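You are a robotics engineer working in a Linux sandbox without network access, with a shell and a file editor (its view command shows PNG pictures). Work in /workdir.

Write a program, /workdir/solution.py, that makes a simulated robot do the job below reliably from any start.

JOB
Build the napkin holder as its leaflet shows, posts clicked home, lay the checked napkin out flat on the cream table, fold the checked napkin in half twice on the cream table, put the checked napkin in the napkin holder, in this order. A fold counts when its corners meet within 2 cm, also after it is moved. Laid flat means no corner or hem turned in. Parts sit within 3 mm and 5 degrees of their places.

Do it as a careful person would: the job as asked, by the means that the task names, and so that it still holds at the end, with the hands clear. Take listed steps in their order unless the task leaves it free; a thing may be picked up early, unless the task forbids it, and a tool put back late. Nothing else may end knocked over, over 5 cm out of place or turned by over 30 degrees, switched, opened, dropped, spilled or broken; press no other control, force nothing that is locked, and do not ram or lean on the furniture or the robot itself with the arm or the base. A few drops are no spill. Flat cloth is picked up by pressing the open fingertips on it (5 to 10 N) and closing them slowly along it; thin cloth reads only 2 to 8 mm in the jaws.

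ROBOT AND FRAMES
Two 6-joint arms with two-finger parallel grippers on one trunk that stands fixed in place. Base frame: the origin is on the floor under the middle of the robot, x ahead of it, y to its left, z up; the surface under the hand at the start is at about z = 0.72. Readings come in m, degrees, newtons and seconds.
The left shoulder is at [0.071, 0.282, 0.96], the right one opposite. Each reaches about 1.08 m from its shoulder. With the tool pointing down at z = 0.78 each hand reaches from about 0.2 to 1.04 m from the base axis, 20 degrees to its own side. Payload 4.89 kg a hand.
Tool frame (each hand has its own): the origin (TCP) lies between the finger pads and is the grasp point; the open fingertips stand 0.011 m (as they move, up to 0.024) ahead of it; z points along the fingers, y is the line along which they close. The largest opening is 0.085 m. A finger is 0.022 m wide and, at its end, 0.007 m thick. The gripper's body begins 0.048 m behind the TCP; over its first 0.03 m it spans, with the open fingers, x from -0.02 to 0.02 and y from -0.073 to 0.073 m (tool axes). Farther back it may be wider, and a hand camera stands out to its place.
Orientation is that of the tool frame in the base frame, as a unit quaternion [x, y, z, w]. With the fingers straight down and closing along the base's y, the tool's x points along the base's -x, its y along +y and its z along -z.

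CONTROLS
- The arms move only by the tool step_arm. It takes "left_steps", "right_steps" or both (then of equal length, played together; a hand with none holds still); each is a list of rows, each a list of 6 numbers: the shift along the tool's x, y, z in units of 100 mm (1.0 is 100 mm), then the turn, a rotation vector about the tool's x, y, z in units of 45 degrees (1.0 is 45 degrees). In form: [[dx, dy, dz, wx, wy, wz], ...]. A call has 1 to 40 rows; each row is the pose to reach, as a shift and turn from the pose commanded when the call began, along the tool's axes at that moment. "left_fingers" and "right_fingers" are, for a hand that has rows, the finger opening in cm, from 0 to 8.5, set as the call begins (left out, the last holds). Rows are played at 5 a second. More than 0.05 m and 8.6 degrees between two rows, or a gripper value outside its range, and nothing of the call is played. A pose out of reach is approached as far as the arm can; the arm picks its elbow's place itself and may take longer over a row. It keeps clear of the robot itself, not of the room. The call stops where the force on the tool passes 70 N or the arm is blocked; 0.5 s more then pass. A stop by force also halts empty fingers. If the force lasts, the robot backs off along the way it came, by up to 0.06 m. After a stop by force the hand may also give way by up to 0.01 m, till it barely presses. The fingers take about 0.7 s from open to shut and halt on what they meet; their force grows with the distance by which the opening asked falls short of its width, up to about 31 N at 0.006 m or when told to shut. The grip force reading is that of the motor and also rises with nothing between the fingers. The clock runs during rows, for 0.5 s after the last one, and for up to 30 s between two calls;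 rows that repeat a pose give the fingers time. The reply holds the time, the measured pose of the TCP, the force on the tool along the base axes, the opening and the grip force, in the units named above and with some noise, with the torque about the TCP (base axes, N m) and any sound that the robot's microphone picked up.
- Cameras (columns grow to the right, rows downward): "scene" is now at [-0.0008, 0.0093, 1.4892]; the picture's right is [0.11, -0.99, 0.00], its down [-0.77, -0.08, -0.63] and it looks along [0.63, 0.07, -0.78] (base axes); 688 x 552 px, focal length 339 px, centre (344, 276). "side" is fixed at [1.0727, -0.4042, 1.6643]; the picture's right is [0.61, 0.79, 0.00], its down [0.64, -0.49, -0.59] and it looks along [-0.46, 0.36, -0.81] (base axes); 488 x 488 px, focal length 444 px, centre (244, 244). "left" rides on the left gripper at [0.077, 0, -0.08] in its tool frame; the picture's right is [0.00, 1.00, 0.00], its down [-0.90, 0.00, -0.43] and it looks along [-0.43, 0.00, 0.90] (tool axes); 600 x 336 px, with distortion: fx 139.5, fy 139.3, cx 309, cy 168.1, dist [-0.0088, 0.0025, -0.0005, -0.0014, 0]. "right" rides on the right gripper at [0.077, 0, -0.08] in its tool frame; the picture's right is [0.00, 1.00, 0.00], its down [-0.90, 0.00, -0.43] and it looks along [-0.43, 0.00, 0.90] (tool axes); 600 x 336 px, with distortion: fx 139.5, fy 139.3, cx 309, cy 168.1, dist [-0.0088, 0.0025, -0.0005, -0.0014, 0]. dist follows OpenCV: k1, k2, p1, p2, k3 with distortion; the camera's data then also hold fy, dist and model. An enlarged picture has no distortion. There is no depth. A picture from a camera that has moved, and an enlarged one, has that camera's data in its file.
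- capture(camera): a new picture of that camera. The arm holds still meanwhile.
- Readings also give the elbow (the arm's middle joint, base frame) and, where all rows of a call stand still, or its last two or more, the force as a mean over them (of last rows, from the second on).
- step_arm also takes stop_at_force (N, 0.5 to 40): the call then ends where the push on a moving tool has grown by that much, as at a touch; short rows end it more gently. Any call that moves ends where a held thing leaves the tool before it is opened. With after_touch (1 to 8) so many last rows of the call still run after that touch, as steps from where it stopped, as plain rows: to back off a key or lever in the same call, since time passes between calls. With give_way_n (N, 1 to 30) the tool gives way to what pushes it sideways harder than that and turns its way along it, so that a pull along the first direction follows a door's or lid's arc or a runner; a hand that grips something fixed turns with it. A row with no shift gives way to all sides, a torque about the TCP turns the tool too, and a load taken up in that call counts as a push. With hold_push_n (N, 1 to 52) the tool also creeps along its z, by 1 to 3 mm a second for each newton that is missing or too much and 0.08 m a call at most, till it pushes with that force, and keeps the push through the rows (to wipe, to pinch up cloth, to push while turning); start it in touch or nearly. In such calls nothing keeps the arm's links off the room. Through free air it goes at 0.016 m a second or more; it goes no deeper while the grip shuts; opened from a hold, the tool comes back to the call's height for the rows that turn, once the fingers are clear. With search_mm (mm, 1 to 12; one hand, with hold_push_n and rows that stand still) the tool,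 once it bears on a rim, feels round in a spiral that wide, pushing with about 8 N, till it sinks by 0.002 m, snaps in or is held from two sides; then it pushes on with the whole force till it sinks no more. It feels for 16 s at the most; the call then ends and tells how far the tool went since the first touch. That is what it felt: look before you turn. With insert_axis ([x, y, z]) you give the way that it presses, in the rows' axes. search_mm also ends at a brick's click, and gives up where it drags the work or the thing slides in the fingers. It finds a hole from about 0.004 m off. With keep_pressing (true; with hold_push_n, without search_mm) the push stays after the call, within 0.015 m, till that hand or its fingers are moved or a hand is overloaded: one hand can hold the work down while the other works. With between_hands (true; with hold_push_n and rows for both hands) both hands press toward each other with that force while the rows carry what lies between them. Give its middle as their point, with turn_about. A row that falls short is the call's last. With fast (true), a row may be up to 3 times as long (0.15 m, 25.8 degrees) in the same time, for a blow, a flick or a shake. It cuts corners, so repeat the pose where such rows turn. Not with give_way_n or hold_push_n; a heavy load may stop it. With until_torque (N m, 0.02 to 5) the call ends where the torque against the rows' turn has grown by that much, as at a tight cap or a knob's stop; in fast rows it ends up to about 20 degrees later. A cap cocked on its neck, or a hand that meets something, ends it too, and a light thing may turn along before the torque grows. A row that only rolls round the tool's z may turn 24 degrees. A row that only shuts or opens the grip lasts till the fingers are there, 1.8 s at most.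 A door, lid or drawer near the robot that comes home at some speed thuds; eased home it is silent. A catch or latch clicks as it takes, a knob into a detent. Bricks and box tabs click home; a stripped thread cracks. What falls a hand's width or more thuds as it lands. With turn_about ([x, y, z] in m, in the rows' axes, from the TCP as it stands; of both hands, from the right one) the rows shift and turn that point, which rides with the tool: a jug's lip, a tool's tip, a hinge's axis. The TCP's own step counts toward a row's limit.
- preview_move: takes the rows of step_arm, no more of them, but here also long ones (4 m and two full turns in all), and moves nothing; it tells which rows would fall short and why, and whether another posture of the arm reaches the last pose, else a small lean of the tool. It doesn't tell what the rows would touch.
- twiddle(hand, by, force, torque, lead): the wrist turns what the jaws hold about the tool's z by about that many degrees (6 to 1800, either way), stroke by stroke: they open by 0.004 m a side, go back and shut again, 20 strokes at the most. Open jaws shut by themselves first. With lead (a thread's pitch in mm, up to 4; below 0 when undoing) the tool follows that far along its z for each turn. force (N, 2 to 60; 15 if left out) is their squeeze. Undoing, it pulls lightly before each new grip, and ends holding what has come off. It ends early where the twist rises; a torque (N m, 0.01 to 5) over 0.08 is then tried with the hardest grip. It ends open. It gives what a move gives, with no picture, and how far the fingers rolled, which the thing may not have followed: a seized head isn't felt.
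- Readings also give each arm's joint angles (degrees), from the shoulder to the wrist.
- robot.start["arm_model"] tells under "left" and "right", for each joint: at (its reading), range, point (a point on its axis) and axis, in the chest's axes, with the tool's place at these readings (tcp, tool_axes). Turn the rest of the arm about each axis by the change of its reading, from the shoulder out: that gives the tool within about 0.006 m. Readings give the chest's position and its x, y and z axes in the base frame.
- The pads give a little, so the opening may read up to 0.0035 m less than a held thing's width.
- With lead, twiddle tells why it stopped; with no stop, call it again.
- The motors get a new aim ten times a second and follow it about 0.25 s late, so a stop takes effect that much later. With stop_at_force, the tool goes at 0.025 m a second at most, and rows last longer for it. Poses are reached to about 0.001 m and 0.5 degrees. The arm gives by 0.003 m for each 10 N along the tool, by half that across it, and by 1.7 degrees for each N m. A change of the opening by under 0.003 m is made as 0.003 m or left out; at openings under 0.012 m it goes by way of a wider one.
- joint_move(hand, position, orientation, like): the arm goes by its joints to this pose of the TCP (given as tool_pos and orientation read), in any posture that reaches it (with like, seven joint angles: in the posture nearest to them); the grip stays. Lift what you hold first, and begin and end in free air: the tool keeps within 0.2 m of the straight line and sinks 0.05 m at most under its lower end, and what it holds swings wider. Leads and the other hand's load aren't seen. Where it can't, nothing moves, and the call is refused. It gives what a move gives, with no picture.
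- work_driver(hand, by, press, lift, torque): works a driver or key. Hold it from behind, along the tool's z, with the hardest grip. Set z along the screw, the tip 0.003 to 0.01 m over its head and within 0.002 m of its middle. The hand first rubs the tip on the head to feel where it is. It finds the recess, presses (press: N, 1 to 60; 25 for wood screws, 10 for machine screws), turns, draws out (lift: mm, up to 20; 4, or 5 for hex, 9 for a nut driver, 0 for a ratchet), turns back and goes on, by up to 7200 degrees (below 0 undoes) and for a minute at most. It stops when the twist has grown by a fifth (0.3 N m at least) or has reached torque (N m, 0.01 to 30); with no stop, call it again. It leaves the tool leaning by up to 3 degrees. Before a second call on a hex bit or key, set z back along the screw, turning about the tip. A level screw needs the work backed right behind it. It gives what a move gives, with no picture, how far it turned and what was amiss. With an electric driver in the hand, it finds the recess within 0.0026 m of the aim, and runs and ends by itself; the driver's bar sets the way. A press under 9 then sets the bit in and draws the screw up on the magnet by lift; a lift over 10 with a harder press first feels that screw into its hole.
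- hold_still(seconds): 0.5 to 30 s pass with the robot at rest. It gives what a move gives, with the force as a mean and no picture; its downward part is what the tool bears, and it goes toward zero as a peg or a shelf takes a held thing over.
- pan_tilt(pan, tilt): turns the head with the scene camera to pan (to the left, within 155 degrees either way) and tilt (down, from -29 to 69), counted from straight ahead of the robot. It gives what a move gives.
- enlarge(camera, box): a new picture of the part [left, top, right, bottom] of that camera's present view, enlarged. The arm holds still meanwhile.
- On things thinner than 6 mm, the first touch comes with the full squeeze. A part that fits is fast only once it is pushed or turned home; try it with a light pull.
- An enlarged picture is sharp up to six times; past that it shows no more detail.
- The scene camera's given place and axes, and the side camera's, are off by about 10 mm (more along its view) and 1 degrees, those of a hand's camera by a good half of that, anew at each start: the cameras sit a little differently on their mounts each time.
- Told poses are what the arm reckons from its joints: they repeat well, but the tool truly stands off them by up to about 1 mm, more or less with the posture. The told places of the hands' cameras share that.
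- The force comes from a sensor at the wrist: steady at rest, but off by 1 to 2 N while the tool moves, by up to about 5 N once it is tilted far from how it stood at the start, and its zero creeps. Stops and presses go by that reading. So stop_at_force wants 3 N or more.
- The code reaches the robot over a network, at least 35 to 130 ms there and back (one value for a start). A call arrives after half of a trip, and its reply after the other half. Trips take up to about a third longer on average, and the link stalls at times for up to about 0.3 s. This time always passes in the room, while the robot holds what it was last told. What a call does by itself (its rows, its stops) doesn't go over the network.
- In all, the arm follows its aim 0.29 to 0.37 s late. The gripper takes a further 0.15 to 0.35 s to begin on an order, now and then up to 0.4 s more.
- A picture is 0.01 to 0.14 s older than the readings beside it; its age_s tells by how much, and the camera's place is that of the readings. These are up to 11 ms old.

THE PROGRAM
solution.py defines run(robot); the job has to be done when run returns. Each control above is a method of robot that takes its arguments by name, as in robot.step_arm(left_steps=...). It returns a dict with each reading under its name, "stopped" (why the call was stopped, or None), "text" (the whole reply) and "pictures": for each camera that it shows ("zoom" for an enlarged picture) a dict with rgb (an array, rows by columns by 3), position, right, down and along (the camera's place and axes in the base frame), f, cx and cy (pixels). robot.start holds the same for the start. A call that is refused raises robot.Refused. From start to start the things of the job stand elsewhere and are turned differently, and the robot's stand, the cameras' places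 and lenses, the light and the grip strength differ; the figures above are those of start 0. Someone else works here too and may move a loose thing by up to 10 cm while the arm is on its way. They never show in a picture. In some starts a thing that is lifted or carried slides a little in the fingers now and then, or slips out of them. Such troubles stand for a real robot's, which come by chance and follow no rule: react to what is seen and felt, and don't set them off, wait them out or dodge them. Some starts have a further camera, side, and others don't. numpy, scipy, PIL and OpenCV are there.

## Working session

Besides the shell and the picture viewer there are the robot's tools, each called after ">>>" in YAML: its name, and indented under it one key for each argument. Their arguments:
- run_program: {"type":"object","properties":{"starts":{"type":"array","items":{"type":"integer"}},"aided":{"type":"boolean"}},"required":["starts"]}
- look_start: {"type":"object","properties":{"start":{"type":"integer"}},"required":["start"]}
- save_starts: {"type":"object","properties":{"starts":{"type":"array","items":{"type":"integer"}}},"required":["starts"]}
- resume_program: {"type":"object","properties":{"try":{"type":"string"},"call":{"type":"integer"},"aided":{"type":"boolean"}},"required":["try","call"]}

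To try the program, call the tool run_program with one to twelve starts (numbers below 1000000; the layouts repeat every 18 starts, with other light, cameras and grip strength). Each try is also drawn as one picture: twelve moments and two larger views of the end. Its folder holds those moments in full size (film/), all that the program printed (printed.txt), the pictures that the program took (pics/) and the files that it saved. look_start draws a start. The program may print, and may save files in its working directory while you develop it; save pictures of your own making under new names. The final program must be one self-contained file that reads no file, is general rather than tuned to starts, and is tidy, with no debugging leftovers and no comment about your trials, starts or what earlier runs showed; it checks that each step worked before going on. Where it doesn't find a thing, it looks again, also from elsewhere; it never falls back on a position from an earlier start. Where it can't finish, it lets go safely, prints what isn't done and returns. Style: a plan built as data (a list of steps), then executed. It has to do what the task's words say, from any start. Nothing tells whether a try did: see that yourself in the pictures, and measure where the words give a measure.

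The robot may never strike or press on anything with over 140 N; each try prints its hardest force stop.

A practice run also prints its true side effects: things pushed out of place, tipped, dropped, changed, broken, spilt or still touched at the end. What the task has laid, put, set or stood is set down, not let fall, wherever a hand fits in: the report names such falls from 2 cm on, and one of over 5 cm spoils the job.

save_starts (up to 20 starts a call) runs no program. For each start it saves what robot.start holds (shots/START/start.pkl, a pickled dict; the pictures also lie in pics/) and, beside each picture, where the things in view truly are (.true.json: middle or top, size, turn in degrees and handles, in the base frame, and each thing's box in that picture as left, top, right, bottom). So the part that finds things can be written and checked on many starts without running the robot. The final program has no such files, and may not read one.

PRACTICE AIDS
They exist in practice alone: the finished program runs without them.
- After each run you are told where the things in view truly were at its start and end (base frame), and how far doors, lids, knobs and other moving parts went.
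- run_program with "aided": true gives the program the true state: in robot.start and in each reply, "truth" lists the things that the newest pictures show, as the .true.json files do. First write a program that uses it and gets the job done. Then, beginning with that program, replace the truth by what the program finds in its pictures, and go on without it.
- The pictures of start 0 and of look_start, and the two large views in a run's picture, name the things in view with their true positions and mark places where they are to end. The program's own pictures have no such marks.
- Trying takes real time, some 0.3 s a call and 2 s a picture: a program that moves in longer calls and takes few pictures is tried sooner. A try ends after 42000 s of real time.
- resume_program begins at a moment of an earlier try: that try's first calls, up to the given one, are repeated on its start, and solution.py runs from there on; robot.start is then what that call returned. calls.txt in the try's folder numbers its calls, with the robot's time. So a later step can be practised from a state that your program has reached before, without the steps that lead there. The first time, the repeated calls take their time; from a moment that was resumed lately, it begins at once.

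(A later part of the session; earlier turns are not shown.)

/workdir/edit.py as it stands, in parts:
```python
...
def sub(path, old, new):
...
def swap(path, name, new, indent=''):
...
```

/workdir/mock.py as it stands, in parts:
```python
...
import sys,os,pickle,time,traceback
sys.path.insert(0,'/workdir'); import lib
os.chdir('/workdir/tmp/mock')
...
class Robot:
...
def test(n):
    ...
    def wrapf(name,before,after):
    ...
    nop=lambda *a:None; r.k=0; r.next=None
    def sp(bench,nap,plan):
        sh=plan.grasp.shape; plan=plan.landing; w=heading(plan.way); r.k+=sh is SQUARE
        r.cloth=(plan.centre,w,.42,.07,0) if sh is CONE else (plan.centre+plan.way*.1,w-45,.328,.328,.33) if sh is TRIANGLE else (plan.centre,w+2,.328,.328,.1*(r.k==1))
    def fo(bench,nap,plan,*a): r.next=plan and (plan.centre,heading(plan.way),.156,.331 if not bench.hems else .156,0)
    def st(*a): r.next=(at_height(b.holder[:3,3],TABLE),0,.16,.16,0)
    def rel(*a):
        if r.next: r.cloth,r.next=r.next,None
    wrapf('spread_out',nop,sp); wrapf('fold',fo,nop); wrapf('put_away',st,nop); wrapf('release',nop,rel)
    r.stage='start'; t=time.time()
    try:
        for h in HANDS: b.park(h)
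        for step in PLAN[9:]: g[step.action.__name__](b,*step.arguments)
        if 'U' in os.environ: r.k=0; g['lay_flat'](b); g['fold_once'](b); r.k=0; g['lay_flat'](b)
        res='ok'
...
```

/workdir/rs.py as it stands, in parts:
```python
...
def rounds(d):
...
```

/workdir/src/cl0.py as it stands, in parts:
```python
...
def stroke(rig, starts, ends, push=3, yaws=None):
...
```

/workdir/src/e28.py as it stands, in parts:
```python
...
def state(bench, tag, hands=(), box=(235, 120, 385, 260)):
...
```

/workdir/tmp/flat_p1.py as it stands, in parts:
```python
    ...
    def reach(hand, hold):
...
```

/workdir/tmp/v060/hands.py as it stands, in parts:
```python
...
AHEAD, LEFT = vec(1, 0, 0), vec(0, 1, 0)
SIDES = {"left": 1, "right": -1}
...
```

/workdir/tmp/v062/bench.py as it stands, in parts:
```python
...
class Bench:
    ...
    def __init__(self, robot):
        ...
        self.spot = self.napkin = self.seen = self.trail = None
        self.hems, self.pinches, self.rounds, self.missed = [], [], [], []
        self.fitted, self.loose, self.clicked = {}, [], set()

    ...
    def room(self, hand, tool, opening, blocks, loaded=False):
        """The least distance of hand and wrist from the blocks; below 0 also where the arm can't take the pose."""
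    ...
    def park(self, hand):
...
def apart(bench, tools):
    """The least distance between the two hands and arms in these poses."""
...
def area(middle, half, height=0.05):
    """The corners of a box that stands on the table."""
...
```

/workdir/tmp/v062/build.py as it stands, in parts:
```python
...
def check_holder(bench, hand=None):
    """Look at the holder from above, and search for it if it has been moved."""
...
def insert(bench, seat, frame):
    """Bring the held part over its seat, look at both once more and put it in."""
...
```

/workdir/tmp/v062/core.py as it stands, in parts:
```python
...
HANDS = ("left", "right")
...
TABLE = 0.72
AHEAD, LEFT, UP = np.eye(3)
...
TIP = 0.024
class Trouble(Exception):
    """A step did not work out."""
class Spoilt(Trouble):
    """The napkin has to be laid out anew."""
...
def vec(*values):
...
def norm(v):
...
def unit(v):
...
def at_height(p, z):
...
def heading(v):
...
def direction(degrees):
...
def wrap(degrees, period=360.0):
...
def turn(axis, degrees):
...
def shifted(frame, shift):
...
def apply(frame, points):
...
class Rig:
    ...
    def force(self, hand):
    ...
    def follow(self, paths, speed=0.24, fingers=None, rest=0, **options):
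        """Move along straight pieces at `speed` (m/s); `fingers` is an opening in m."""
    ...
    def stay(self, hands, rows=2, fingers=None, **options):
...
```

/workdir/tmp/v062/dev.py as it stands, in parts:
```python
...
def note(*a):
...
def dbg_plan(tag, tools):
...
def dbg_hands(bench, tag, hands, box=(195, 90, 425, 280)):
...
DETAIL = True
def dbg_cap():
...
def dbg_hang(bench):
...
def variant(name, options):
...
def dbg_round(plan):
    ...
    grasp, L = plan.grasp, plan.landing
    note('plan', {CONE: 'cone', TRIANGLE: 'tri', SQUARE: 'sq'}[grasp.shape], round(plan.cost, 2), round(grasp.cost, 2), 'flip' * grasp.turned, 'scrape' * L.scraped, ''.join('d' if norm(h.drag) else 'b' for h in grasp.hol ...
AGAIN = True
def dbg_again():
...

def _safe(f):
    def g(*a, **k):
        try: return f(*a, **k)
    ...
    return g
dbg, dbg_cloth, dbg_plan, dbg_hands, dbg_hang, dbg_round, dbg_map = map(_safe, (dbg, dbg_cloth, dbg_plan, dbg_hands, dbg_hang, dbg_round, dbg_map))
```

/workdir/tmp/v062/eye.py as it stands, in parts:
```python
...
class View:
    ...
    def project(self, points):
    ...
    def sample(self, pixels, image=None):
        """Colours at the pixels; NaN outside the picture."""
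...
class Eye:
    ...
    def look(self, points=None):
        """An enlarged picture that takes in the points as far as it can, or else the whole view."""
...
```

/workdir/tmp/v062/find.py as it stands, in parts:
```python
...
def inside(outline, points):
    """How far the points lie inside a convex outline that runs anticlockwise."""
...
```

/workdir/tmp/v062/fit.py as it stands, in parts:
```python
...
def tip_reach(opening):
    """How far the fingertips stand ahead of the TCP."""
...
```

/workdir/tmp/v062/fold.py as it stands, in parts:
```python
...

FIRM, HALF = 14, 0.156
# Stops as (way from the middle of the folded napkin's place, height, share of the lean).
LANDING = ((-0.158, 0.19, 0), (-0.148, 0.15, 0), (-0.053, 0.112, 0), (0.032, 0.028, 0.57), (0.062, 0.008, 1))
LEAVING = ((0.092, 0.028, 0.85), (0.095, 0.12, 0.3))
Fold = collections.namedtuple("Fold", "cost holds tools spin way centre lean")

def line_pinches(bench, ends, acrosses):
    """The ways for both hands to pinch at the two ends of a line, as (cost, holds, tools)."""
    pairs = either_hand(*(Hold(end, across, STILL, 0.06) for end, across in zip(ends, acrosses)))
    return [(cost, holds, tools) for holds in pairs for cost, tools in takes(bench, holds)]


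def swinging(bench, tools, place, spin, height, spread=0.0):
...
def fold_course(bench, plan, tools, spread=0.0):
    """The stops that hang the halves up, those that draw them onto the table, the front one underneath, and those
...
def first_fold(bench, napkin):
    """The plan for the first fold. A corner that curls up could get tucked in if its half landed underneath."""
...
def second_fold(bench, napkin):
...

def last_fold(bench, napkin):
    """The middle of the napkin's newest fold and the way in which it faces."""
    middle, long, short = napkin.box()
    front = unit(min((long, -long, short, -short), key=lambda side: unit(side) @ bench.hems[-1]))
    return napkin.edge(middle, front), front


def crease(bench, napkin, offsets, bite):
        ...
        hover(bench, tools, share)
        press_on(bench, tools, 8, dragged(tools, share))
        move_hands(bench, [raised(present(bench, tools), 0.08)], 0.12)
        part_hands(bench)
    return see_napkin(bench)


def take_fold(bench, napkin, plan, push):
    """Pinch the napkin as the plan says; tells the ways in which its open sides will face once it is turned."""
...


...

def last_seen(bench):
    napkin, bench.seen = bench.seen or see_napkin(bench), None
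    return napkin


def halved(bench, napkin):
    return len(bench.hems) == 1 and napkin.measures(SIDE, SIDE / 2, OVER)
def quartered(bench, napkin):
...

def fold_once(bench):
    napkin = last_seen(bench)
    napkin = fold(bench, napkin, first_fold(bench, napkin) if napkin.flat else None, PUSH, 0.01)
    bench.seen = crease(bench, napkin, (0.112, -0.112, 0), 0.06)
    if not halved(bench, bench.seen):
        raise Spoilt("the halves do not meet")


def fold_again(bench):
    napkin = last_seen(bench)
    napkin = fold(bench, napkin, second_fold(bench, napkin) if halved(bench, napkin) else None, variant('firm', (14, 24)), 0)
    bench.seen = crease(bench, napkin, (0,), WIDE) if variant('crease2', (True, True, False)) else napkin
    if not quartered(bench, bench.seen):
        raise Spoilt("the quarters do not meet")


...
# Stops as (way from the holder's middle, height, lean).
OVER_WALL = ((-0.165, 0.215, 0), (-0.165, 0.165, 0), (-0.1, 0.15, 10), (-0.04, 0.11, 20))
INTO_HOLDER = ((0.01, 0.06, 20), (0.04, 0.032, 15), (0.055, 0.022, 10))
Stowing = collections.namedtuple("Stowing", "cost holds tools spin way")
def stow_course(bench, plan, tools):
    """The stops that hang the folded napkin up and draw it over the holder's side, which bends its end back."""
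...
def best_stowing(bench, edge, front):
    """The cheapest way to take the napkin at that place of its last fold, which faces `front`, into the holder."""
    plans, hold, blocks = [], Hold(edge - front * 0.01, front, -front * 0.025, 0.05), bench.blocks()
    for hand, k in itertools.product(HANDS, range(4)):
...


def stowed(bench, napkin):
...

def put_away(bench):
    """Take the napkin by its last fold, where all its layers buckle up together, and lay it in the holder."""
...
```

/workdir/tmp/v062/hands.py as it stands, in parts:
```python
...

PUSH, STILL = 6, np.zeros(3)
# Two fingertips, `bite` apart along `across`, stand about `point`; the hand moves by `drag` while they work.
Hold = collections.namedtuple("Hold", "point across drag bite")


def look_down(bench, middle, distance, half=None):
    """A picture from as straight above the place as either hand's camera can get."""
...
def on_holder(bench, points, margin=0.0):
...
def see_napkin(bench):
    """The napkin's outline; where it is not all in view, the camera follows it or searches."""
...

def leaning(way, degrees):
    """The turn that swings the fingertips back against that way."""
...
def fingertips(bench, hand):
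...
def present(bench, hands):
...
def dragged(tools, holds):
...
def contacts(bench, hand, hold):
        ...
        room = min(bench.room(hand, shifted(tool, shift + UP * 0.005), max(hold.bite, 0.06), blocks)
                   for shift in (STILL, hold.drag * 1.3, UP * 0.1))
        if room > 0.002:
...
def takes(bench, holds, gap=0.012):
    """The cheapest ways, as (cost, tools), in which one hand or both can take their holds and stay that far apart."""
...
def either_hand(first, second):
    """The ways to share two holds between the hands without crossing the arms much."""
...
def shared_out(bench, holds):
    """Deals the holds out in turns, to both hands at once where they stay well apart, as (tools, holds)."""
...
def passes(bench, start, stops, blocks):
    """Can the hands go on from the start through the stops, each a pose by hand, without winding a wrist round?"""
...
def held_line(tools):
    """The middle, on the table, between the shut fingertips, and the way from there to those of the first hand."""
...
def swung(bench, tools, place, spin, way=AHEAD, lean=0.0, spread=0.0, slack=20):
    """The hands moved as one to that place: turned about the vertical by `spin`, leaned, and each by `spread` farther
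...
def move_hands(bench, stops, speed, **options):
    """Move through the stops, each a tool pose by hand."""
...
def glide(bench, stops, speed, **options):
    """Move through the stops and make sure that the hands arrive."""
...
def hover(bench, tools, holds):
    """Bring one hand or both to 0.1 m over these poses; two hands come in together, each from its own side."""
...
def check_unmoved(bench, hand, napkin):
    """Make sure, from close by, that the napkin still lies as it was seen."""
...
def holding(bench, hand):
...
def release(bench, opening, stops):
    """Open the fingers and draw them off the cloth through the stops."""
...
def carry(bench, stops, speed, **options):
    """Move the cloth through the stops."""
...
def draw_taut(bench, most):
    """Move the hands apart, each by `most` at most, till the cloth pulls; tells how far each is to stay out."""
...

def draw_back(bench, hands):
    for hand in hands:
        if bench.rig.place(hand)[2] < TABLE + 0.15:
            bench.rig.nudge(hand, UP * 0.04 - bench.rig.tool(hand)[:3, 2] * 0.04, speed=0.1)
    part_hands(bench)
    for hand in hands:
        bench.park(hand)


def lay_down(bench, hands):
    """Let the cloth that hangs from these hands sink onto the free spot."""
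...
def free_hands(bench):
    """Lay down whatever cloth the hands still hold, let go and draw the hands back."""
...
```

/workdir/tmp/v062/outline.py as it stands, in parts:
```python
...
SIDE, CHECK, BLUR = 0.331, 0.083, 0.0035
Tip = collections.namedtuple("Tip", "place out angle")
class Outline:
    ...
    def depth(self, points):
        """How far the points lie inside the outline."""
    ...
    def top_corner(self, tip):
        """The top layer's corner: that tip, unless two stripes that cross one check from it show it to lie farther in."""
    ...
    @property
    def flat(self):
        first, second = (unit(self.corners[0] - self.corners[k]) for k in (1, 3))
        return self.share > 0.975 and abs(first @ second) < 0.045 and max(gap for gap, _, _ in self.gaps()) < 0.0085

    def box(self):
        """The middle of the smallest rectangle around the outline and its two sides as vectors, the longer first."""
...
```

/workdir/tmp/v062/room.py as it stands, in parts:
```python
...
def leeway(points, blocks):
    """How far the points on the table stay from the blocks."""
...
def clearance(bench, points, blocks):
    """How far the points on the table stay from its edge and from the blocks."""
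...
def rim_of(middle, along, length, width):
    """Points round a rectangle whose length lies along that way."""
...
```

```bash
cd /workdir; cat > tmp/ed1.py <<'E'
import sys; sys.path.insert(0,'/workdir')
from edit import *
H='src/hands.py'
sub(H,'''PUSH, STILL = 6, np.zeros(3)
# Two fingertips, `bite` apart along `across`, stand about `point`; the hand moves by `drag` while they work.
Hold = collections.namedtuple("Hold", "point across drag bite")''','''PUSH, STILL = 6, np.zeros(3)
NARROW, IRON, WIDE, TWO_LAYERS = 0.014, 0.07, 0.084, 0.00225
# Two fingertips, `bite` apart along `across`, stand about `point`; the hand moves by `drag` while they work.
# A `single` hold is to take only the uppermost of several layers.
Hold = collections.namedtuple("Hold", "point across drag bite single", defaults=(False,))''')
sub(H,'''def leaning(way, degrees):''','''def last_seen(bench):
    napkin, bench.seen = bench.seen or see_napkin(bench), None
    return napkin


def leaning(way, degrees):''')
swap(H,'raised','''
def raised(tools, height, aside=STILL):
    return {hand: shifted(tool, UP * height + aside) for hand, tool in tools.items()}
''')
sub(H,'for shift in (STILL, hold.drag * 1.3, UP * 0.1))','for shift in (STILL, UP * 0.1, hold.drag * 1.3, hold.drag + UP * 0.1)[:4 if hold.drag.any() else 2])')
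swap(H,'press_on','''
def press_on(bench, tools, push, slant=STILL):
    """Lower the fingertips to these poses, moving by `slant` as they come down, till they press on the cloth."""
    glide(bench, [raised(tools, 0.025, -slant)], 0.12)
    move_hands(bench, [raised(tools, 0.002)], 0.025, stop_at_force=6)
    bench.rig.stay(list(tools), 4, hold_push_n=push)
''')
swap(H,'pinch','''
def pinch(bench, tools, holds, push, slant=STILL):
    """Pinch the cloth up; tells whether all these hands have caught it."""
    rig = bench.rig
    press_on(bench, tools, push, slant)
    longest, bench.pinches = max(norm(hold.drag) for hold in holds.values()), sorted({*bench.pinches, *tools})
    if move_hands(bench, [dragged(present(bench, tools), holds)], max(longest / 4, 0.001),
                  rest=1 if longest else 4, fingers=0.008, hold_push_n=push)["stopped"]:
        raise Trouble("the fingers met something hard while they shut")
    # The fingers shut tight only once they no longer bear hard on the table; where the cloth has halted them, they start anew.
    rig.follow({hand: [shifted(rig.tool(hand), UP * 0.00065 * max(rig.force(hand)[2] - 1.5, push - 2))] for hand in tools},
               rest=4, fingers=0)
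    for openings in ((0,), (0.006, 0)):
        weak = [hand for hand in tools if rig.state[hand + "_gripper_force"] < 14]
        for opening in openings if weak else ():
            note('weak', [(rig.opening(hand), rig.state[hand + '_gripper_force']) for hand in weak])
            rig.stay(weak, 4, fingers=opening)
    note('pinch', [(rig.opening(hand), rig.state[hand + '_gripper_force']) for hand in tools])
    return all(holding(bench, hand) for hand in tools)


def ironing(tool, middle):
    """How a hand moves while it opens, so that the finger nearer to the napkin's middle stays where it is."""
    across = unit(at_height(tool[:3, 1], 0))
    return across * np.clip(2 * across @ unit(apply(tool, UP * TIP) - middle), -1, 1) * (IRON / 2 + 0.002)


def withdrawn(tools):
    return {hand: shifted(tool, UP * 0.05 - tool[:3, 2] * 0.03) for hand, tool in tools.items()}


def iron_out(bench, hands, middle):
    """Open these pinches on the table, so that the fingers smooth the gathered cloth away from its middle where there is room."""
    blocks, ends = bench.blocks()[1:], {}
    bench.rig.stay(hands, 5, hold_push_n=PUSH)
    for hand, tool in present(bench, hands).items():
        end = shifted(tool, ironing(tool, middle))
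        ends[hand] = end if bench.room(hand, end, IRON, blocks) > 0 else tool
    longest = max(norm(end[:3, 3] - bench.rig.place(hand)) for hand, end in ends.items())
    move_hands(bench, [ends], max(0.005, longest / 2), rest=2, fingers=IRON, hold_push_n=PUSH)
    bench.pinches = [hand for hand in bench.pinches if hand not in hands]
    move_hands(bench, [raised(present(bench, hands), 0.015), withdrawn(present(bench, hands))], 0.12)
''')
swap(H,'part_hands','''
def lift_off(bench, hands):
    """Raise the hands well clear, so that no cloth stays caught on a finger; arms that lie close together draw apart."""
    rig, blocks, ends = bench.rig, bench.blocks(), {}
    close = apart(bench, present(bench, HANDS)) < 0.08
    for hand in HANDS if close else hands:
        home, rise = unit(at_height(rig.arms[hand].root - rig.place(hand), 0)), max(0, TABLE + 0.24 - rig.place(hand)[2])
        options = [shifted(rig.tool(hand), UP * rise + home * back + LEFT * SIDES[hand] * 0.08 * close)
                   for back in (0.06 * close, 0.1, 0.18, 0, -0.05)]
        ends[hand] = max(options, key=lambda tool: min(bench.room(hand, tool, WIDE, blocks), 0.01))
    move_hands(bench, [ends], 0.15)
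''')
swap(H,'draw_back','''
def draw_back(bench, hands):
    for hand in hands:
        if bench.rig.place(hand)[2] < TABLE + 0.1:
            move_hands(bench, [withdrawn(present(bench, [hand]))], 0.1)
    if hands:
        lift_off(bench, hands)
    for hand in hands:
        bench.park(hand)
''')
sub('src/bench.py','self.hems, self.pinches, self.rounds, self.missed = [], [], [], []','self.hems, self.pinches, self.rounds, self.missed, self.turns = [], [], [], [], 0')
E
python3 tmp/ed1.py; cat > src/flat.py <<'E'


# ---------------------------------------------------------------- turning the napkin on the table

def pivot(bench):
    """The place near the free spot where the napkin has most room to turn."""
    blocks = bench.blocks()[1:]
    return max((bench.spot + vec(-x, y, 0) for x, y in itertools.product((0, 0.02, 0.04), (0, 0.04, 0.08))),
               key=lambda place: min(leeway(place[None], blocks), 0.24) - 0.3 * norm(place - bench.spot))


def stroke_course(bench, tools, place, spin):
    return (swung(bench, tools, place, spin * share) for share in np.linspace(0, 1, 2 + int(abs(spin) / 15)))


def best_stroke(bench, depth, middle, place, angle):
    """The holds and tools with which both hands can turn the napkin by the largest share of the angle, and that share.
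    `depth` tells how far points, counted from the napkin's middle, lie inside it."""
    blocks = bench.blocks()
    for strokes, skew, radius, closing in itertools.product((1, 2, 3, 4), (0, 20, -20, 40, -40, 60, -60), (0.11, 0.08), (0, 90)):
        spin = angle / strokes
        line = 90 - spin / 2 + skew
        offsets = np.outer((radius, -radius), direction(line))
        if abs(spin) / 2 + abs(skew) < 85 and depth(offsets).min() > 0.022 and inside(bench.table, middle + offsets).min() > 0.03:
            holds = {hand: Hold(middle + offset, direction(line + closing), STILL, NARROW) for hand, offset in zip(HANDS, offsets)}
            for _, tools in takes(bench, holds):
                if passes(bench, tools, stroke_course(bench, tools, place, spin), blocks):
                    return holds, tools, spin
    raise Trouble("the hands cannot turn the napkin")


def turn_napkin(bench, napkin, place, angle):
    """Press both hands on the napkin, slide it to that place and turn it there, stroke by stroke."""
    middle, done = at_height(napkin.middle, TABLE), 0.0
    bench.turns += 1
    while middle is not place or abs(angle - done) > 1:
        holds, tools, spin = best_stroke(
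            bench, lambda offsets: napkin.depth(napkin.middle + offsets @ turn(UP, done)), middle, place, angle - done)
        dbg_plan('turn', tools)
        note('plan turn', round(angle), round(spin), place[:2])
        hover(bench, tools, holds)
        press_on(bench, tools, PUSH)
        level = at_height(place, np.mean([fingertips(bench, hand)[2] for hand in HANDS]))
        glide(bench, list(stroke_course(bench, present(bench, HANDS), level, spin)), 0.07, hold_push_n=PUSH)
        move_hands(bench, [raised(present(bench, HANDS), 0.06)], 0.12)
        lift_off(bench, HANDS)
        middle, done, bench.napkin = place, done + spin, place
        bench.hems = [turn(UP, spin) @ hem for hem in bench.hems]
        bench.trail = None if bench.trail is None else turn(UP, spin) @ bench.trail


# ---------------------------------------------------------------- laying the napkin out flat

LIGHT = 3
Drape = collections.namedtuple("Drape", "drop span length width")
CONE, TRIANGLE, SQUARE = Drape(0.42, 0, 0.45, 0.18), Drape(0.235, 0.42, 0.25, 0.46), Drape(0.3, 0.29, SIDE, SIDE)
# The stops that draw the napkin onto the table, as (share of the way, share of the drop).
DRAWING = ((0.24, 0.93), (0.52, 0.62), (0.76, 0.35), (1, 0.11), (0.99, 0.02))
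# A grasp with a `twist` can be had only once the napkin is turned by that angle.
Grasp = collections.namedtuple("Grasp", "cost shape holds front twist", defaults=(None,))
Landing = collections.namedtuple("Landing", "cost way centre run scraped")
Round = collections.namedtuple("Round", "cost grasp tools spin landing")


def beak_hold(tip, inset=0.028):
    """A pinch that folds the tip along its middle."""
    return Hold(tip.place - tip.out * inset, np.cross(UP, tip.out), STILL, 0.05)


def corner_hold(tip, inset=0.035):
    """A pinch in which the outer finger draws a corner inward."""
    return Hold(tip.place - tip.out * inset, -tip.out, -tip.out * 0.023, 0.046)


def hem_grasps(bench, napkin, cost, holds, front):
    """The napkin hangs open from the two ends of a hem. They are taken as they lie or after the napkin is turned."""
    for pair in either_hand(*holds):
        yield Grasp(cost, SQUARE, pair, front)
    for way in (0, -90):
        twist, place = wrap(way - heading(front)), pivot(bench)
        spin = turn(UP, twist)
        moved = (hold._replace(point=place + spin @ (hold.point - napkin.middle), across=spin @ hold.across, drag=spin @ hold.drag)
                 for hold in holds)
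        for pair in either_hand(*moved):
            yield Grasp(cost + 0.15 + abs(twist) / 1500 + 0.4 * bench.turns, SQUARE, pair, direction(way), twist)


def square_grasps(bench, napkin):
    """What is turned in falls open if it hangs at the bottom, so the hem with the truest corners is taken."""
    corners = napkin.corners
    tips = [napkin.tip(unit(corner - corners.mean(0))) for corner in corners]
    gaps = [norm(tip.place - corner) + max(0, abs(tip.angle - 100) - 12) / 1200 for tip, corner in zip(tips, corners)]
    for k in range(4):
        if max(gaps[k], gaps[k - 1]) < 0.085:
            holds = [corner_hold(tip) if tip.angle > 70 else beak_hold(tip) for tip in (tips[k], tips[k - 1])]
            yield from hem_grasps(bench, napkin, 16 * (gaps[k] + gaps[k - 1]), holds, unit(corners[k] - corners[k - 3]))


def triangle_grasps(bench, napkin, ends):
    """Where the napkin lies folded from corner to corner, its short sides are hems, and the upper of its two apexes is wanted.
    Which kind of pinch leaves the lower one behind depends on the weave, so they are tried in turn."""
    up = unit(np.cross(UP, ends[0].place - ends[1].place))
    up *= np.sign(up @ (napkin.middle - ends[0].place))
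    apex = napkin.tip(up)
    hold = (corner_hold, beak_hold)[len(bench.missed) % 2](napkin.top_corner(apex))._replace(single=True)
    for end, far_end in (ends, ends[::-1]):
        side = apex.place - end.place
        if side @ up > 0.165 and apex.angle < 135 and 0.24 < norm(side) < 0.35:
            cost, front = 0.7 + 6 * abs(SIDE - norm(side)) + max(0, end.angle - 65) / 60, unit(np.cross(UP, side))
            yield from hem_grasps(bench, napkin, cost, (hold, beak_hold(end)), front * np.sign(front @ (end.place - far_end.place)))


def chord_grasps(bench, napkin):
    """A cone has a corner at each end, and hung from these it becomes a triangle."""
    longest = max((direction(angle) for angle in range(0, 180, 10)), key=lambda way: np.ptp(napkin.rim @ way))
    ends = sorted((napkin.tip(way) for way in (longest, -longest)), key=lambda end: -end.place[1])
    chord = ends[0].place - ends[1].place
    if norm(chord) < 0.36:
        return []
    sides = list(triangle_grasps(bench, napkin, ends)) if 0.38 < napkin.share < 0.65 else []
    cost, holds = 1.9 + 8 * max(0, 0.42 - norm(chord)) + 0.8 * bool(sides), dict(zip(HANDS, map(beak_hold, ends)))
    return sides + [Grasp(cost, TRIANGLE, holds, unit(np.cross(UP, chord)) * sense) for sense in (1, -1)]


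def within_walls(bench, hold):
    """The hold, moved off the holder's sides if it lies on the plate."""
    if not on_holder(bench, hold.point):
        return hold
    return hold._replace(point=apply(bench.holder, apply(np.linalg.inv(bench.holder), hold.point).clip(-0.04, 0.04)))


def cone_grasps(bench, napkin):
    """Hung from any tip, the napkin becomes a cone; if no tip can be had, its middle has to do."""
    knot = napkin.plan.places(np.argwhere(napkin.stripes).mean(0)) if napkin.stripes.any() else napkin.middle
    tips = {tuple(tip.place.round(2)): tip for tip in (napkin.tip(direction(angle)) for angle in range(0, 360, 10))}
    deepest = napkin.plan.places(np.unravel_index(napkin.depths.argmax(), napkin.depths.shape))
    for hand, tip in itertools.product(HANDS, tips.values()):
        free = norm(tip.place - knot) if bench.trail is None else (tip.place - napkin.middle) @ bench.trail
        yield Grasp(3.9 - 4 * min(free, 0.25) + max(0, tip.angle - 85) / 60, CONE, {hand: beak_hold(tip)}, tip.out)
    for hand, way in itertools.product(HANDS, (AHEAD, LEFT)):
        yield Grasp(8, CONE, {hand: within_walls(bench, beak_hold(Tip(deepest, way, 360), 0))}, way)


def unfolding_grasps(bench, napkin):
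    """A folded napkin falls open when it is lifted by its top layer, on the side where its hems lie."""
    front = unit(sum(bench.hems))
    if len(bench.hems) == 1:
        tips = (napkin.tip(unit(front + np.cross(UP, front) * side)) for side in (1, -1))
        return hem_grasps(bench, napkin, 0, [corner_hold(tip, 0.045)._replace(single=True) for tip in tips], front)
    hold = within_walls(bench, beak_hold(napkin.tip(front), 0.05))._replace(single=True)
    return [Grasp(0, CONE, {hand: hold}, front) for hand in HANDS]


def grasps_on(bench, napkin):
    """The ways to take the napkin, best first. What has been tried in vain since the last cone counts for less."""
    found = [*cone_grasps(bench, napkin), *chord_grasps(bench, napkin), *(square_grasps(bench, napkin) if napkin.share > 0.56 else ()),
             *(unfolding_grasps(bench, napkin) if bench.hems else ())]
    tried = list(itertools.takewhile(lambda shape: shape is not CONE, bench.rounds[::-1]))

    def cost(grasp):
        missed = sum(shape is grasp.shape and (grasp.twist is not None or norm(hold.point - place) < 0.03)
                     for hold in grasp.holds.values() for shape, place in bench.missed)
        again = grasp.shape is SQUARE and tried[:1] == [SQUARE] and bench.trail is not None \
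            and turn(UP, grasp.twist or 0) @ bench.trail @ grasp.front < -0.7
        return (grasp.cost + 0.4 * missed + (1.3 * (napkin.share < 0.7) + 0.1 * again) * tried.count(grasp.shape)
                + 4 * (grasp.shape is not SQUARE and napkin.share > 0.75))

    def on_table(hold):
        return inside(bench.table, hold.point + np.outer((-0.03, 0.03), hold.across)).min() > 0.008

    return sorted((grasp._replace(cost=cost(grasp)) for grasp in found if all(map(on_table, grasp.holds.values()))),
                  key=lambda grasp: grasp.cost)


def landings(bench, shape):
    """Where and which way that shape could be drawn onto the table; over its edge is best, which scrapes the cloth smooth."""
    blocks = bench.blocks()[1:]
    for angle, x, y, drag in itertools.product(range(0, 360, 30), (0, -0.04, 0.04), (0, 0.07, 0.14), (0.17, 0.13, 0.09, 0.05, 0.01)):
        way, centre, run = direction(angle), bench.spot + vec(x, y, 0), shape.length / 2 + drag
        foot, rim = rim_of(centre - way * run, way, 0, shape.width), rim_of(centre, way, shape.length, shape.width)
        overhang = -inside(bench.table, foot)
        scraped = bool(overhang.min() > 0.015)
        if (drag < 0.1 or scraped and shape is SQUARE) and (shape is not CONE or overhang.max() < 0) \
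                and clearance(bench, rim, blocks) > 0.005 and leeway(foot, blocks) > 0.015:
            askew = abs(wrap(angle, 90)) / 300 if shape is SQUARE else abs(wrap(angle - 90 * (shape is CONE), 180)) / 100
            yield Landing(1.2 * norm(centre - bench.spot) + max(3 * (0.09 - drag), (drag - 0.09) / 2) + askew
                          + (0.35 if shape is SQUARE else 0.15) * (not scraped) + 5 * max(0, 0.07 - leeway(rim, blocks)),
                          way, centre, run, scraped)


def course(bench, plan, tools, spread=0.0):
    """The stops that hang the napkin up and those that draw it onto the table."""
    shape, (_, way, centre, run, scraped) = plan.grasp.shape, plan.landing
    start, hang = held_line(tools)[0], centre - way * run
    top, length = max(0.33, shape.drop + 0.075), run + shape.length / 2 - 0.035
    lifting = (swung(bench, tools, start + along * (hang - start) + UP * z * top, plan.spin * spun, spread=-0.006)
               for along, z, spun in ((0.02, 0.18, 0), (0.1, 0.5, 0.1), (0.35, 0.85, 0.4), (0.7, 1, 0.75), (1, 1, 1)))
    laying = (swung(bench, tools, hang + way * along * length + UP * z * shape.drop, plan.spin, spread=spread)
              for along, z in ((0, 1.13),) + ((0, 0.88),) * scraped + DRAWING)
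    return lifting, laying


def feasible(bench, plan, start, stops, blocks):
    """Can the hands pass the stops and then open on the table?"""
    stops, kept = itertools.tee(stops)
    if not passes(bench, start, stops, blocks):
        return False
    ends = {hand: shifted(tool, ironing(tool, plan.landing.centre)) for hand, tool in list(kept)[-1].items()}
    return all(bench.room(hand, tool, IRON, blocks[1:]) > 0 for tools in (ends, withdrawn(ends)) for hand, tool in tools.items())


def rounds_for(bench, grasp, places):
    """All the rounds that begin with that grasp, feasible or not."""
    for (cost, tools), landing in itertools.product(takes(bench, grasp.holds), places):
        spin = wrap(heading(landing.way) - heading(grasp.front))
        if abs(spin) < (180 if len(tools) == 1 else 115 if grasp.twist is None else 5):
            yield Round(grasp.cost + 0.1 * cost + landing.cost + abs(spin) / 700, grasp, tools, spin, landing)


def best_round(bench, napkin):
    """The cheapest round that the arms can do."""
    blocks, best = bench.blocks(), None
    places = {shape: list(landings(bench, shape)) for shape in (CONE, TRIANGLE, SQUARE)}
    for grasp in grasps_on(bench, napkin):
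        limit = np.inf if best is None else best.cost
        if grasp.cost > limit:
            break
        for plan in sorted((plan for plan in rounds_for(bench, grasp, places[grasp.shape]) if plan.cost < limit), key=lambda plan: plan.cost):
            tools = dragged(plan.tools, grasp.holds)
            if feasible(bench, plan, tools, itertools.chain(*course(bench, plan, tools, 0.01)), blocks):
                best = plan
                break
    if best is None:
        raise Trouble("no hand reaches the napkin")
    return best


def catch(bench, napkin, hand, tool, hold):
    """Pinch with one hand, with a wider bite each time that the cloth does not buckle; tells whether it has what it wants."""
    inward = unit(at_height(napkin.middle - hold.point, 0))
    for wider in (0, 0.01, 0.02):
        bite = hold.bite + wider
        start = shifted(tool, inward * wider / 2 + tool[:3, 2] * (tip_reach(hold.bite) - tip_reach(bite)))
        if wider:
            glide(bench, [raised({hand: start}, 0.07)], 0.12, fingers=bite)
        caught = pinch(bench, {hand: start}, {hand: hold._replace(drag=hold.drag * bite / hold.bite)},
                       LIGHT if hold.single and not wider else PUSH)
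        if caught and not (hold.single and bench.rig.opening(hand) > TWO_LAYERS):
            return True
        iron_out(bench, [hand], napkin.middle)
        if caught:
            break
    return False


def take_up(bench, napkin, plan):
    shape, holds = plan.grasp.shape, plan.grasp.holds
    hover(bench, plan.tools, holds)
    for hand in sorted(holds, key=lambda hand: not holds[hand].single):
        if not catch(bench, napkin, hand, plan.tools[hand], holds[hand]):
            bench.missed.append((shape, holds[hand].point))
            if bench.pinches:
                iron_out(bench, bench.pinches, napkin.middle)
            raise Trouble("the fingers did not catch the cloth as they should")
    bench.missed, bench.hems, bench.turns = [], [], 0
    bench.rounds.append(shape)
    return present(bench, plan.tools)


def spread_out(bench, napkin, plan):
    """One round: pinch the napkin up, let it hang, taut if from two hands, and draw it onto the table."""
    shape, landing = plan.grasp.shape, plan.landing
    dbg_round(plan)
    tools, spread = take_up(bench, napkin, plan), 0.0
    carry(bench, list(course(bench, plan, tools)[0]), 0.2)
    if len(tools) == 2:
        slack = max(0.01, shape.span / 2 - norm(held_line(tools)[1]))
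        most = next((most for most in (slack, slack / 2) if feasible(
            bench, plan, present(bench, tools), course(bench, plan, tools, most)[1], bench.blocks())), 0.01)
        spread = draw_taut(bench, most + 0.008) - 0.008
        dbg_hang(bench)
    bench.napkin, bench.trail = landing.centre, -landing.way
    carry(bench, list(course(bench, plan, tools, spread)[1]), 0.16)
    dbg_hands(bench, 'laid', list(tools) if shape is SQUARE else [])
    iron_out(bench, list(tools), landing.centre)
    lift_off(bench, tools)


def sweeps(bench, napkin):
    """Holds for the places where the cloth falls short of its square; the outer finger starts on what is turned in."""
    points, holds = [], []
    for gap, point, out in sorted((gap for gap in napkin.gaps() if gap[0] > 0.007), key=lambda gap: -gap[0]):
        ray = point - np.outer(np.arange(np.clip(2 * gap + 0.012, 0.068, 0.13), 0.2, 0.002) - NARROW / 2, out)
        start = ray[np.argmax(napkin.depth(ray) > 0.015)]
        if all(norm(point - taken) > 0.07 for taken in points) and inside(bench.table, point) > 0:
            points.append(point)
            holds.append(Hold(start, out, out * (WIDE - NARROW) / 2, NARROW))
    return holds[:6]


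def well_placed(bench, napkin):
    return inside(bench.table, napkin.corners).min() > 0.003 and not (napkin.flat and first_fold(bench, napkin) is None)


def smooth(bench, napkin):
    """Sweep out what is turned in, for as long as that helps: one fingertip holds the cloth down while the other strokes outward."""
    before = np.inf
    while napkin.share > 0.9:
        if not well_placed(bench, napkin):
            turn_napkin(bench, napkin, bench.spot + napkin.middle - napkin.corners.mean(0),
                        -wrap(heading(napkin.corners[0] - napkin.corners[1]), 90))
            napkin, bench.turns = see_napkin(bench), 0
        missing, holds = sum(max(0, gap) for gap, _, _ in napkin.gaps()), sweeps(bench, napkin)
        if napkin.flat or not holds or missing > 0.75 * before:
            break
        for tools, share in shared_out(bench, holds):
            dbg_plan('sweep', tools)
            hover(bench, tools, share)
            press_on(bench, tools, PUSH)
            move_hands(bench, [dragged(present(bench, tools), share)], 0.015, fingers=WIDE, hold_push_n=PUSH)
            move_hands(bench, [raised(present(bench, tools), 0.06)], 0.12)
            lift_off(bench, tools)
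        napkin, before = see_napkin(bench), missing
    return napkin


def lay_flat(bench):
    """Spread and smooth the napkin, round by round, till its whole square shows within reach."""
    bench.rounds, bench.missed, bench.turns = [], [], 0
    for _ in range(40):
        dbg_cap()
        try:
            napkin = last_seen(bench)
            if napkin.flat and well_placed(bench, napkin):
                dbg_parallax(bench, napkin)
                bench.seen, bench.hems = napkin, []
                return
            plan = best_round(bench, napkin)
            if plan.grasp.twist is None:
                spread_out(bench, napkin, plan)
                bench.seen = smooth(bench, see_napkin(bench))
            else:
                turn_napkin(bench, napkin, pivot(bench), plan.grasp.twist)
        except Trouble as trouble:
            note('TROUBLE', trouble)
            free_hands(bench)
    raise Trouble("the napkin does not come flat")
E
cat > tmp/ed2.py <<'E'
import sys; sys.path.insert(0,'/workdir')
from edit import *
swap('src/outline.py','flat','''
    def flat(self):
        return self.share > 0.975 and max(gap for gap, _, _ in self.gaps()) < 0.01
''','    ')
F='src/fold.py'
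sub(F,'''FIRM, HALF = 14, 0.156
''','''FIRM, HALF, GATHER = 14, 0.156, 0.08
''')
sub(F,'''LANDING = ((-0.158, 0.19, 0), (-0.148, 0.15, 0), (-0.053, 0.112, 0), (0.032, 0.028, 0.57), (0.062, 0.008, 1))
LEAVING = ((0.092, 0.028, 0.85), (0.095, 0.12, 0.3))''','''LANDING = ((-0.17, 0.18, 0), (-0.16, 0.142, 0), (-0.065, 0.103, 0), (0.018, 0.027, 0.57), (0.048, 0.008, 1))
LEAVING = ((0.088, 0.024, 0.85), (0.09, 0.12, 0.3))''')
swap(F,'line_pinches','''
def line_pinches(bench, ends, acrosses):
    """The ways for both hands to pinch at the two ends of a line, as (cost, holds, tools)."""
    pairs = either_hand(*(Hold(end, across, STILL, GATHER) for end, across in zip(ends, acrosses)))
    return [(cost, holds, tools) for holds in pairs for cost, tools in takes(bench, holds)]
''')
swap(F,'last_fold','''
def last_fold(bench, napkin):
    """Where the middle of the quartered napkin's newest fold would lie if it lay flat, and the way in which it faces."""
    middle, long, short = napkin.box()
    front = unit(min((long, -long, short, -short), key=lambda side: unit(side) @ bench.hems[-1]))
    return max(napkin.edge(middle, front), napkin.edge(middle, -front) + front * SIDE / 2, key=lambda edge: edge @ front), front
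''')
swap(F,'crease','''
def stripe_offset(view, point, across, along):
    """How far from the point, along `across`, the clearest white stripe lies, or None; it is looked at over the stretch `along`."""
    offsets = np.arange(-0.024, 0.0245, 0.001)
    places = point + np.outer(offsets, across)[:, None] + np.outer(np.linspace(0, 1, 15), along)
    profile = ndimage.gaussian_filter1d(np.median(view.sample(view.project(places), view.logs[..., 0]), axis=1), 1.5)
    ridge = profile[7:-7] - np.maximum(profile[:-14], profile[14:])
    weights = np.maximum(ridge - ridge.max() / 2, 0)
    return float(offsets[7:-7] @ weights / weights.sum()) if ridge.max() > 0.12 else None


def centred(bench, napkin, hand, tool, hold):
    """The tool pose moved along its closing line, so that the stripe along the napkin's middle lies midway between the fingers."""
    inward = unit(napkin.middle - hold.point)
    offset = stripe_offset(bench.eyes[hand].look(area(hold.point, 0.06, 0)), hold.point, hold.across, inward * 0.025)
    note('centred', hand, offset)
    if offset is None:
        raise Trouble("the napkin's middle stripe does not show where it should")
    return shifted(tool, hold.across * offset)
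''')
swap(F,'take_fold','''
def take_fold(bench, napkin, plan):
    """Pinch all the napkin's layers as the plan says; tells the ways in which its open sides will face once it is turned."""
    if plan is None:
        raise Spoilt("the napkin does not lie as it should, or not within reach")
    tools, holds, hems = plan.tools, plan.holds, bench.hems
    if not hems and variant('bite1', (0.08, 0.06)) == 0.06:
        holds = {hand: hold._replace(bite=0.06) for hand, hold in holds.items()}
        tools = {hand: shifted(tool, tool[:3, 2] * (tip_reach(0.08) - tip_reach(0.06))) for hand, tool in tools.items()}
    dbg_plan('fold', tools)
    note('plan', round(plan.cost, 2), 'spin', round(plan.spin), 'way', round(heading(plan.way)))
    hover(bench, tools, holds)
    check_unmoved(bench, next(iter(tools)), napkin)
    if len(tools) == 2:
        tools = {hand: centred(bench, napkin, hand, tool, holds[hand]) for hand, tool in tools.items()}
    # Coming down on a slant, the fingertips lay the edge of the first fold over outward.
    caught = pinch(bench, tools, holds, FIRM if hems else PUSH, -hems[0] * 0.012 if len(hems) == 1 else STILL)
    dbg_even(bench, napkin, holds)
    dbg_hands(bench, 'shut', list(tools))
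    if not caught or hems and min(map(bench.rig.opening, tools)) < TWO_LAYERS:
        iron_out(bench, list(tools), napkin.middle)
        raise Trouble("the fingers did not catch all the layers")
    bench.hems = []
    return [turn(UP, plan.spin) @ hem for hem in hems]
''')
swap(F,'fold','''
def fold(bench, napkin, plan, stretch):
    """Pinch up the middle line, so that the halves hang together, and draw them onto the table."""
    hems, tools = take_fold(bench, napkin, plan), present(bench, HANDS)
    carry(bench, [next(fold_course(bench, plan, tools)[0])], 0.12)
    lifting, landing, leaving = map(list, fold_course(bench, plan, tools, draw_taut(bench, stretch)))
    dbg_hands(bench, 'hang', HANDS[:1 + len(hems)])
    bench.napkin, bench.trail = plan.centre, -plan.way
    carry(bench, lifting[1:] + landing, 0.1)
    dbg_hands(bench, 'down', HANDS[:1])
    release(bench, 0.022, leaving)
    bench.hems = hems + [-plan.way]
    lift_off(bench, HANDS)
    return see_napkin(bench)
''')
swap(F,'last_seen','')
swap(F,'fold_once','''
def fold_once(bench):
    napkin = last_seen(bench)
    bench.seen = fold(bench, napkin, first_fold(bench, napkin) if napkin.flat else None, 0.01)
    if not halved(bench, bench.seen):
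        raise Spoilt("the halves do not meet")
''')
swap(F,'fold_again','''
def fold_again(bench):
    napkin = last_seen(bench)
    bench.seen = fold(bench, napkin, second_fold(bench, napkin) if halved(bench, napkin) else None, 0.004)
    if not quartered(bench, bench.seen):
        raise Spoilt("the quarters do not meet")
''')
sub(F,'''OVER_WALL = ((-0.165, 0.215, 0), (-0.165, 0.165, 0), (-0.1, 0.15, 10), (-0.04, 0.11, 20))
INTO_HOLDER = ((0.01, 0.06, 20), (0.04, 0.032, 15), (0.055, 0.022, 10))''','''OVER_WALL = ((-0.165, 0.205, 0), (-0.165, 0.158, 0), (-0.1, 0.145, 10), (-0.04, 0.105, 20))
INTO_HOLDER = ((0.01, 0.06, 20), (0.044, 0.032, 15), (0.06, 0.02, 10))''')
sub(F,'Hold(edge - front * 0.01, front, -front * 0.025, 0.05)','Hold(edge - front * 0.014, front, -front * 0.029, 0.058)')
swap(F,'put_away','''
def press_flat(bench, napkin):
    """Lay the newest fold over outward, so that it does not stand up."""
    edge, front = last_fold(bench, napkin)
    for tools, share in shared_out(bench, [Hold(edge - front * 0.028, np.cross(UP, front), STILL, 0.03)]):
        dbg_plan('crease', tools)
        hover(bench, raised(tools, 0, -front * 0.03), share)
        press_on(bench, tools, PUSH, front * 0.03)
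        move_hands(bench, [raised(present(bench, tools), 0.08)], 0.12)
        lift_off(bench, tools)
    return see_napkin(bench)


def put_away(bench):
    """Take the napkin by its last fold, where all its layers buckle up together, and lay it in the holder."""
    napkin = last_seen(bench)
    check_holder(bench)
    plan = best_stowing(bench, *last_fold(bench, napkin)) if quartered(bench, napkin) else None
    hems, hands = take_fold(bench, napkin, plan), list(plan.tools)
    stops = list(stow_course(bench, plan, present(bench, hands)))
    carry(bench, stops[:-len(INTO_HOLDER)], 0.1)
    dbg_hands(bench, 'hang', hands)
    bench.napkin = at_height(bench.holder[:3, 3], TABLE)
    carry(bench, stops[-len(INTO_HOLDER):], 0.025, stop_at_force=15)
    dbg_hands(bench, 'in', hands)
    release(bench, 0.035, [raised(present(bench, hands), height) for height in (0.04, 0.12)])
    bench.hems = hems
    lift_off(bench, hands)
    if not stowed(bench, press_flat(bench, see_napkin(bench))):
        raise Spoilt("the napkin does not lie neatly in the holder")
    dbg_again()
''')
D='src/dev.py'
sub(D,""", 'flip' * grasp.turned, 'scrape' * L.scraped""",""", '', 'scrape' * L.scraped""")
sub(D,"""'push', grasp.push, 'spin'""","""'push', 6, 'spin'""")
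sub(D,'''
def _safe(f):''','''def dbg_even(bench, napkin, holds):
    if not DETAIL or len(holds) < 2: return
    out = []
    for h, hold in holds.items():
        view = bench.eyes[h].look(area(hold.point, 0.1, 0)); p = at_height(fingertips(bench, h), TABLE + 0.003); inw = unit(at_height(napkin.middle - p, 0))
        d = [stripe_offset(view, p + hold.across * s * (CHECK - hold.bite / 2), hold.across * s, inw * 0.012) for s in (1, -1)]
        out.append([None if x is None else round(1000 * x, 1) for x in d])
    note('even', out, 'across', hold.across[:2].round(2))
def dbg_parallax(bench, napkin):
    if not DETAIL: return
    global DBG
    for y in (0.2, -0.2):
        m = at_height(napkin.middle, TABLE); look_down(bench, m + LEFT * y, 0.42)
        h = min(HANDS, key=lambda h: norm(bench.rig.place(h) - m - LEFT * y)); view = bench.eyes[h].look(area(m, 0.22, 0)); DBG += 1
        pickle.dump((dict(rgb=view.rgb, told=view.told, frame=view.frame, f=view.f, centre=view.centre, white=view.white, fingers=[(s.boxes, f) for s, f in view.fingers]), []), open(f'd{DBG:03d}_par.pkl', 'wb'))

def _safe(f):''')
sub(D,"dbg, dbg_cloth, dbg_plan, dbg_hands, dbg_hang, dbg_round, dbg_map = map(_safe, (dbg, ","dbg_even, dbg_parallax, dbg, dbg_cloth, dbg_plan, dbg_hands, dbg_hang, dbg_round, dbg_map = map(_safe, (dbg_even, dbg_parallax, dbg, ")
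M='mock.py'
sub(M,"    wrapf('spread_out',nop,sp);","""    def tn(bench,nap,place,angle):
        c,yaw,*rest=r.cloth; r.cloth=(place+turn(UP,angle)@at_height(c-nap.middle,0),yaw+angle,*rest)
    wrapf('turn_napkin',nop,tn); wrapf('spread_out',nop,sp);""")
E
python3 tmp/ed2.py; (N=30 python3 mock.py 0 13 7 > tmp/m1.txt 2>&1 & N=30 python3 mock.py 4 16 9 > tmp/m2.txt 2>&1; wait); cat tmp/m1.txt tmp/m2.txt | cut -c1-200
```

```text
0 (0.67, 0.046) fold the napkin in half again: the napkin does not lie as it should, or not within reach spot [0.62 0.05] holder [ 0.64 -0.38] t 348 cpu 70 0 [] 
      plan cone 3.97 3.72   b push 6 spin -67 way -90 run 0.09 [0.625 0.046]
      plan tri 1.94 1.9  scrape bb push 6 spin 8 way 0 run 0.09 [0.625 0.046]
      plan sq 0.95 0.75  scrape bd push 6 spin 0 way 0 run 0.09 [0.625 0.046]
      sweep [('l', [0.692, 0.137], -49, 0)]
      sweep [('l', [0.677, 0.159], -25, 0)]
      sweep [('l', [0.731, 0.112], -68, 0)]
      plan sq 0.5 0.17  scrape dd push 6 spin 88 way 0 run 0.09 [0.625 0.046]
      plan 0.72 spin -2 way -90
13 (0.89, 0.045) fold the napkin in half again: the napkin does not lie as it should, or not within reach spot [0.83 0.03] holder [ 0.77 -0.4 ] t 398 cpu 29 0 [] 
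      plan cone 3.93 3.74   b push 6 spin 24 way -90 run 0.09 [0.83 0.03]
      plan tri 1.97 1.9  scrape bb push 6 spin -8 way 0 run 0.09 [0.79 0.03]
      plan sq 0.89 0.75  scrape db push 6 spin 0 way 0 run 0.09 [0.83 0.03]
      sweep [('l', [0.913, 0.104], -42, 8)]
      sweep [('l', [0.886, 0.141], -19, 0)]
      sweep [('l', [0.937, 0.092], -62, 28)]
      plan sq 0.35 0.17  scrape dd push 6 spin 0 way 0 run 0.09 [0.83 0.03]
      plan 1.47 spin -2 way 180
7 (0.44, -0.105) fold the napkin in half again: the fingers did not catch all the layers spot [0.57 0.19] holder [ 0.41 -0.24] t 381 cpu 46 0 [] 
      plan cone 4.12 3.72   b push 6 spin 25 way 90 run 0.05 [0.575 0.265]
      plan tri 2.17 1.9   bb push 6 spin 9 way 0 run 0.09 [0.535 0.265]
      plan sq 1.3 0.75   db push 6 spin 0 way 0 run 0.09 [0.535 0.265]
      sweep [('l', [0.612, 0.345], -42, 0)]
      sweep [('l', [0.592, 0.375], -19, 0)]
      sweep [('l', [0.643, 0.326], -64, 0)]
      plan sq 0.79 0.15   dd push 6 spin 88 way 0 run 0.09 [0.535 0.195]
      plan 0.89 spin -2 way 90
      plan 1.78 spin 0 way 180
4 (0.59, -0.355) fold the napkin in half again: the fingers did not catch all the layers spot [0.64 0.05] holder [ 0.58 -0.38] t 361 cpu 57 0 [] 
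      plan cone 4.09 3.78   b push 6 spin 26 way 90 run 0.05 [0.635 0.05 ]
      plan tri 2.15 1.9   bb push 6 spin -9 way 180 run 0.09 [0.595 0.05 ]
      plan sq 0.85 0.74  scrape db push 6 spin -45 way -90 run 0.13 [0.635 0.05 ]
      sweep [('l', [0.715, -0.027], 48, 0)]
      sweep [('l', [0.746, -0.005], 69, 0)]
      sweep [('l', [0.697, -0.057], 26, 0)]
      plan sq 0.2 0.15  scrape dd push 6 spin 0 way 0 run 0.17 [0.635 0.05 ]
      plan 0.72 spin -2 way -90
      plan 1.12 spin 0 way 0
16 (0.54, -0.005) fold the napkin in half again: the napkin does not lie as it should, or not within reach spot [0.51 0.01] holder [ 0.51 -0.42] t 343 cpu 86 0 [] 
      plan cone 3.97 3.72   b push 6 spin -65 way -90 run 0.09 [0.51 0.01]
      plan tri 1.97 1.9  scrape bb push 6 spin 8 way 0 run 0.09 [0.47 0.01]
      plan sq 0.89 0.75  scrape bd push 6 spin 0 way 0 run 0.09 [0.47 0.01]
      sweep [('l', [0.548, 0.089], -41, 0)]
      sweep [('l', [0.528, 0.12], -18, 0)]
      sweep [('l', [0.579, 0.069], -61, 0)]
      plan sq 0.44 0.17  scrape dd push 6 spin 88 way 0 run 0.09 [0.47 0.01]
      plan 0.72 spin -2 way 90
9 (0.49, 0.145) fold the napkin in half again: the fingers did not catch all the layers spot [0.46 0.06] holder [ 0.46 -0.31] t 383 cpu 30 0 [] 
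      plan cone 4.05 3.72   b push 6 spin -66 way -90 run 0.09 [0.46  0.125]
      plan tri 2.02 1.9  scrape bb push 6 spin 9 way 0 run 0.09 [0.42  0.125]
      plan sq 1.02 0.75  scrape bd push 6 spin -1 way 0 run 0.05 [0.42  0.055]
      sweep [('l', [0.487, 0.145], -49, 0)]
      sweep [('l', [0.473, 0.167], -23, 0)]
      sweep [('r', [0.527, 0.119], -67, 0)]
      plan sq 0.56 0.17  scrape dd push 6 spin 88 way 0 run 0.05 [0.42  0.055]
      plan 0.83 spin -2 way 90
      plan 0.82 spin 0 way 0
```

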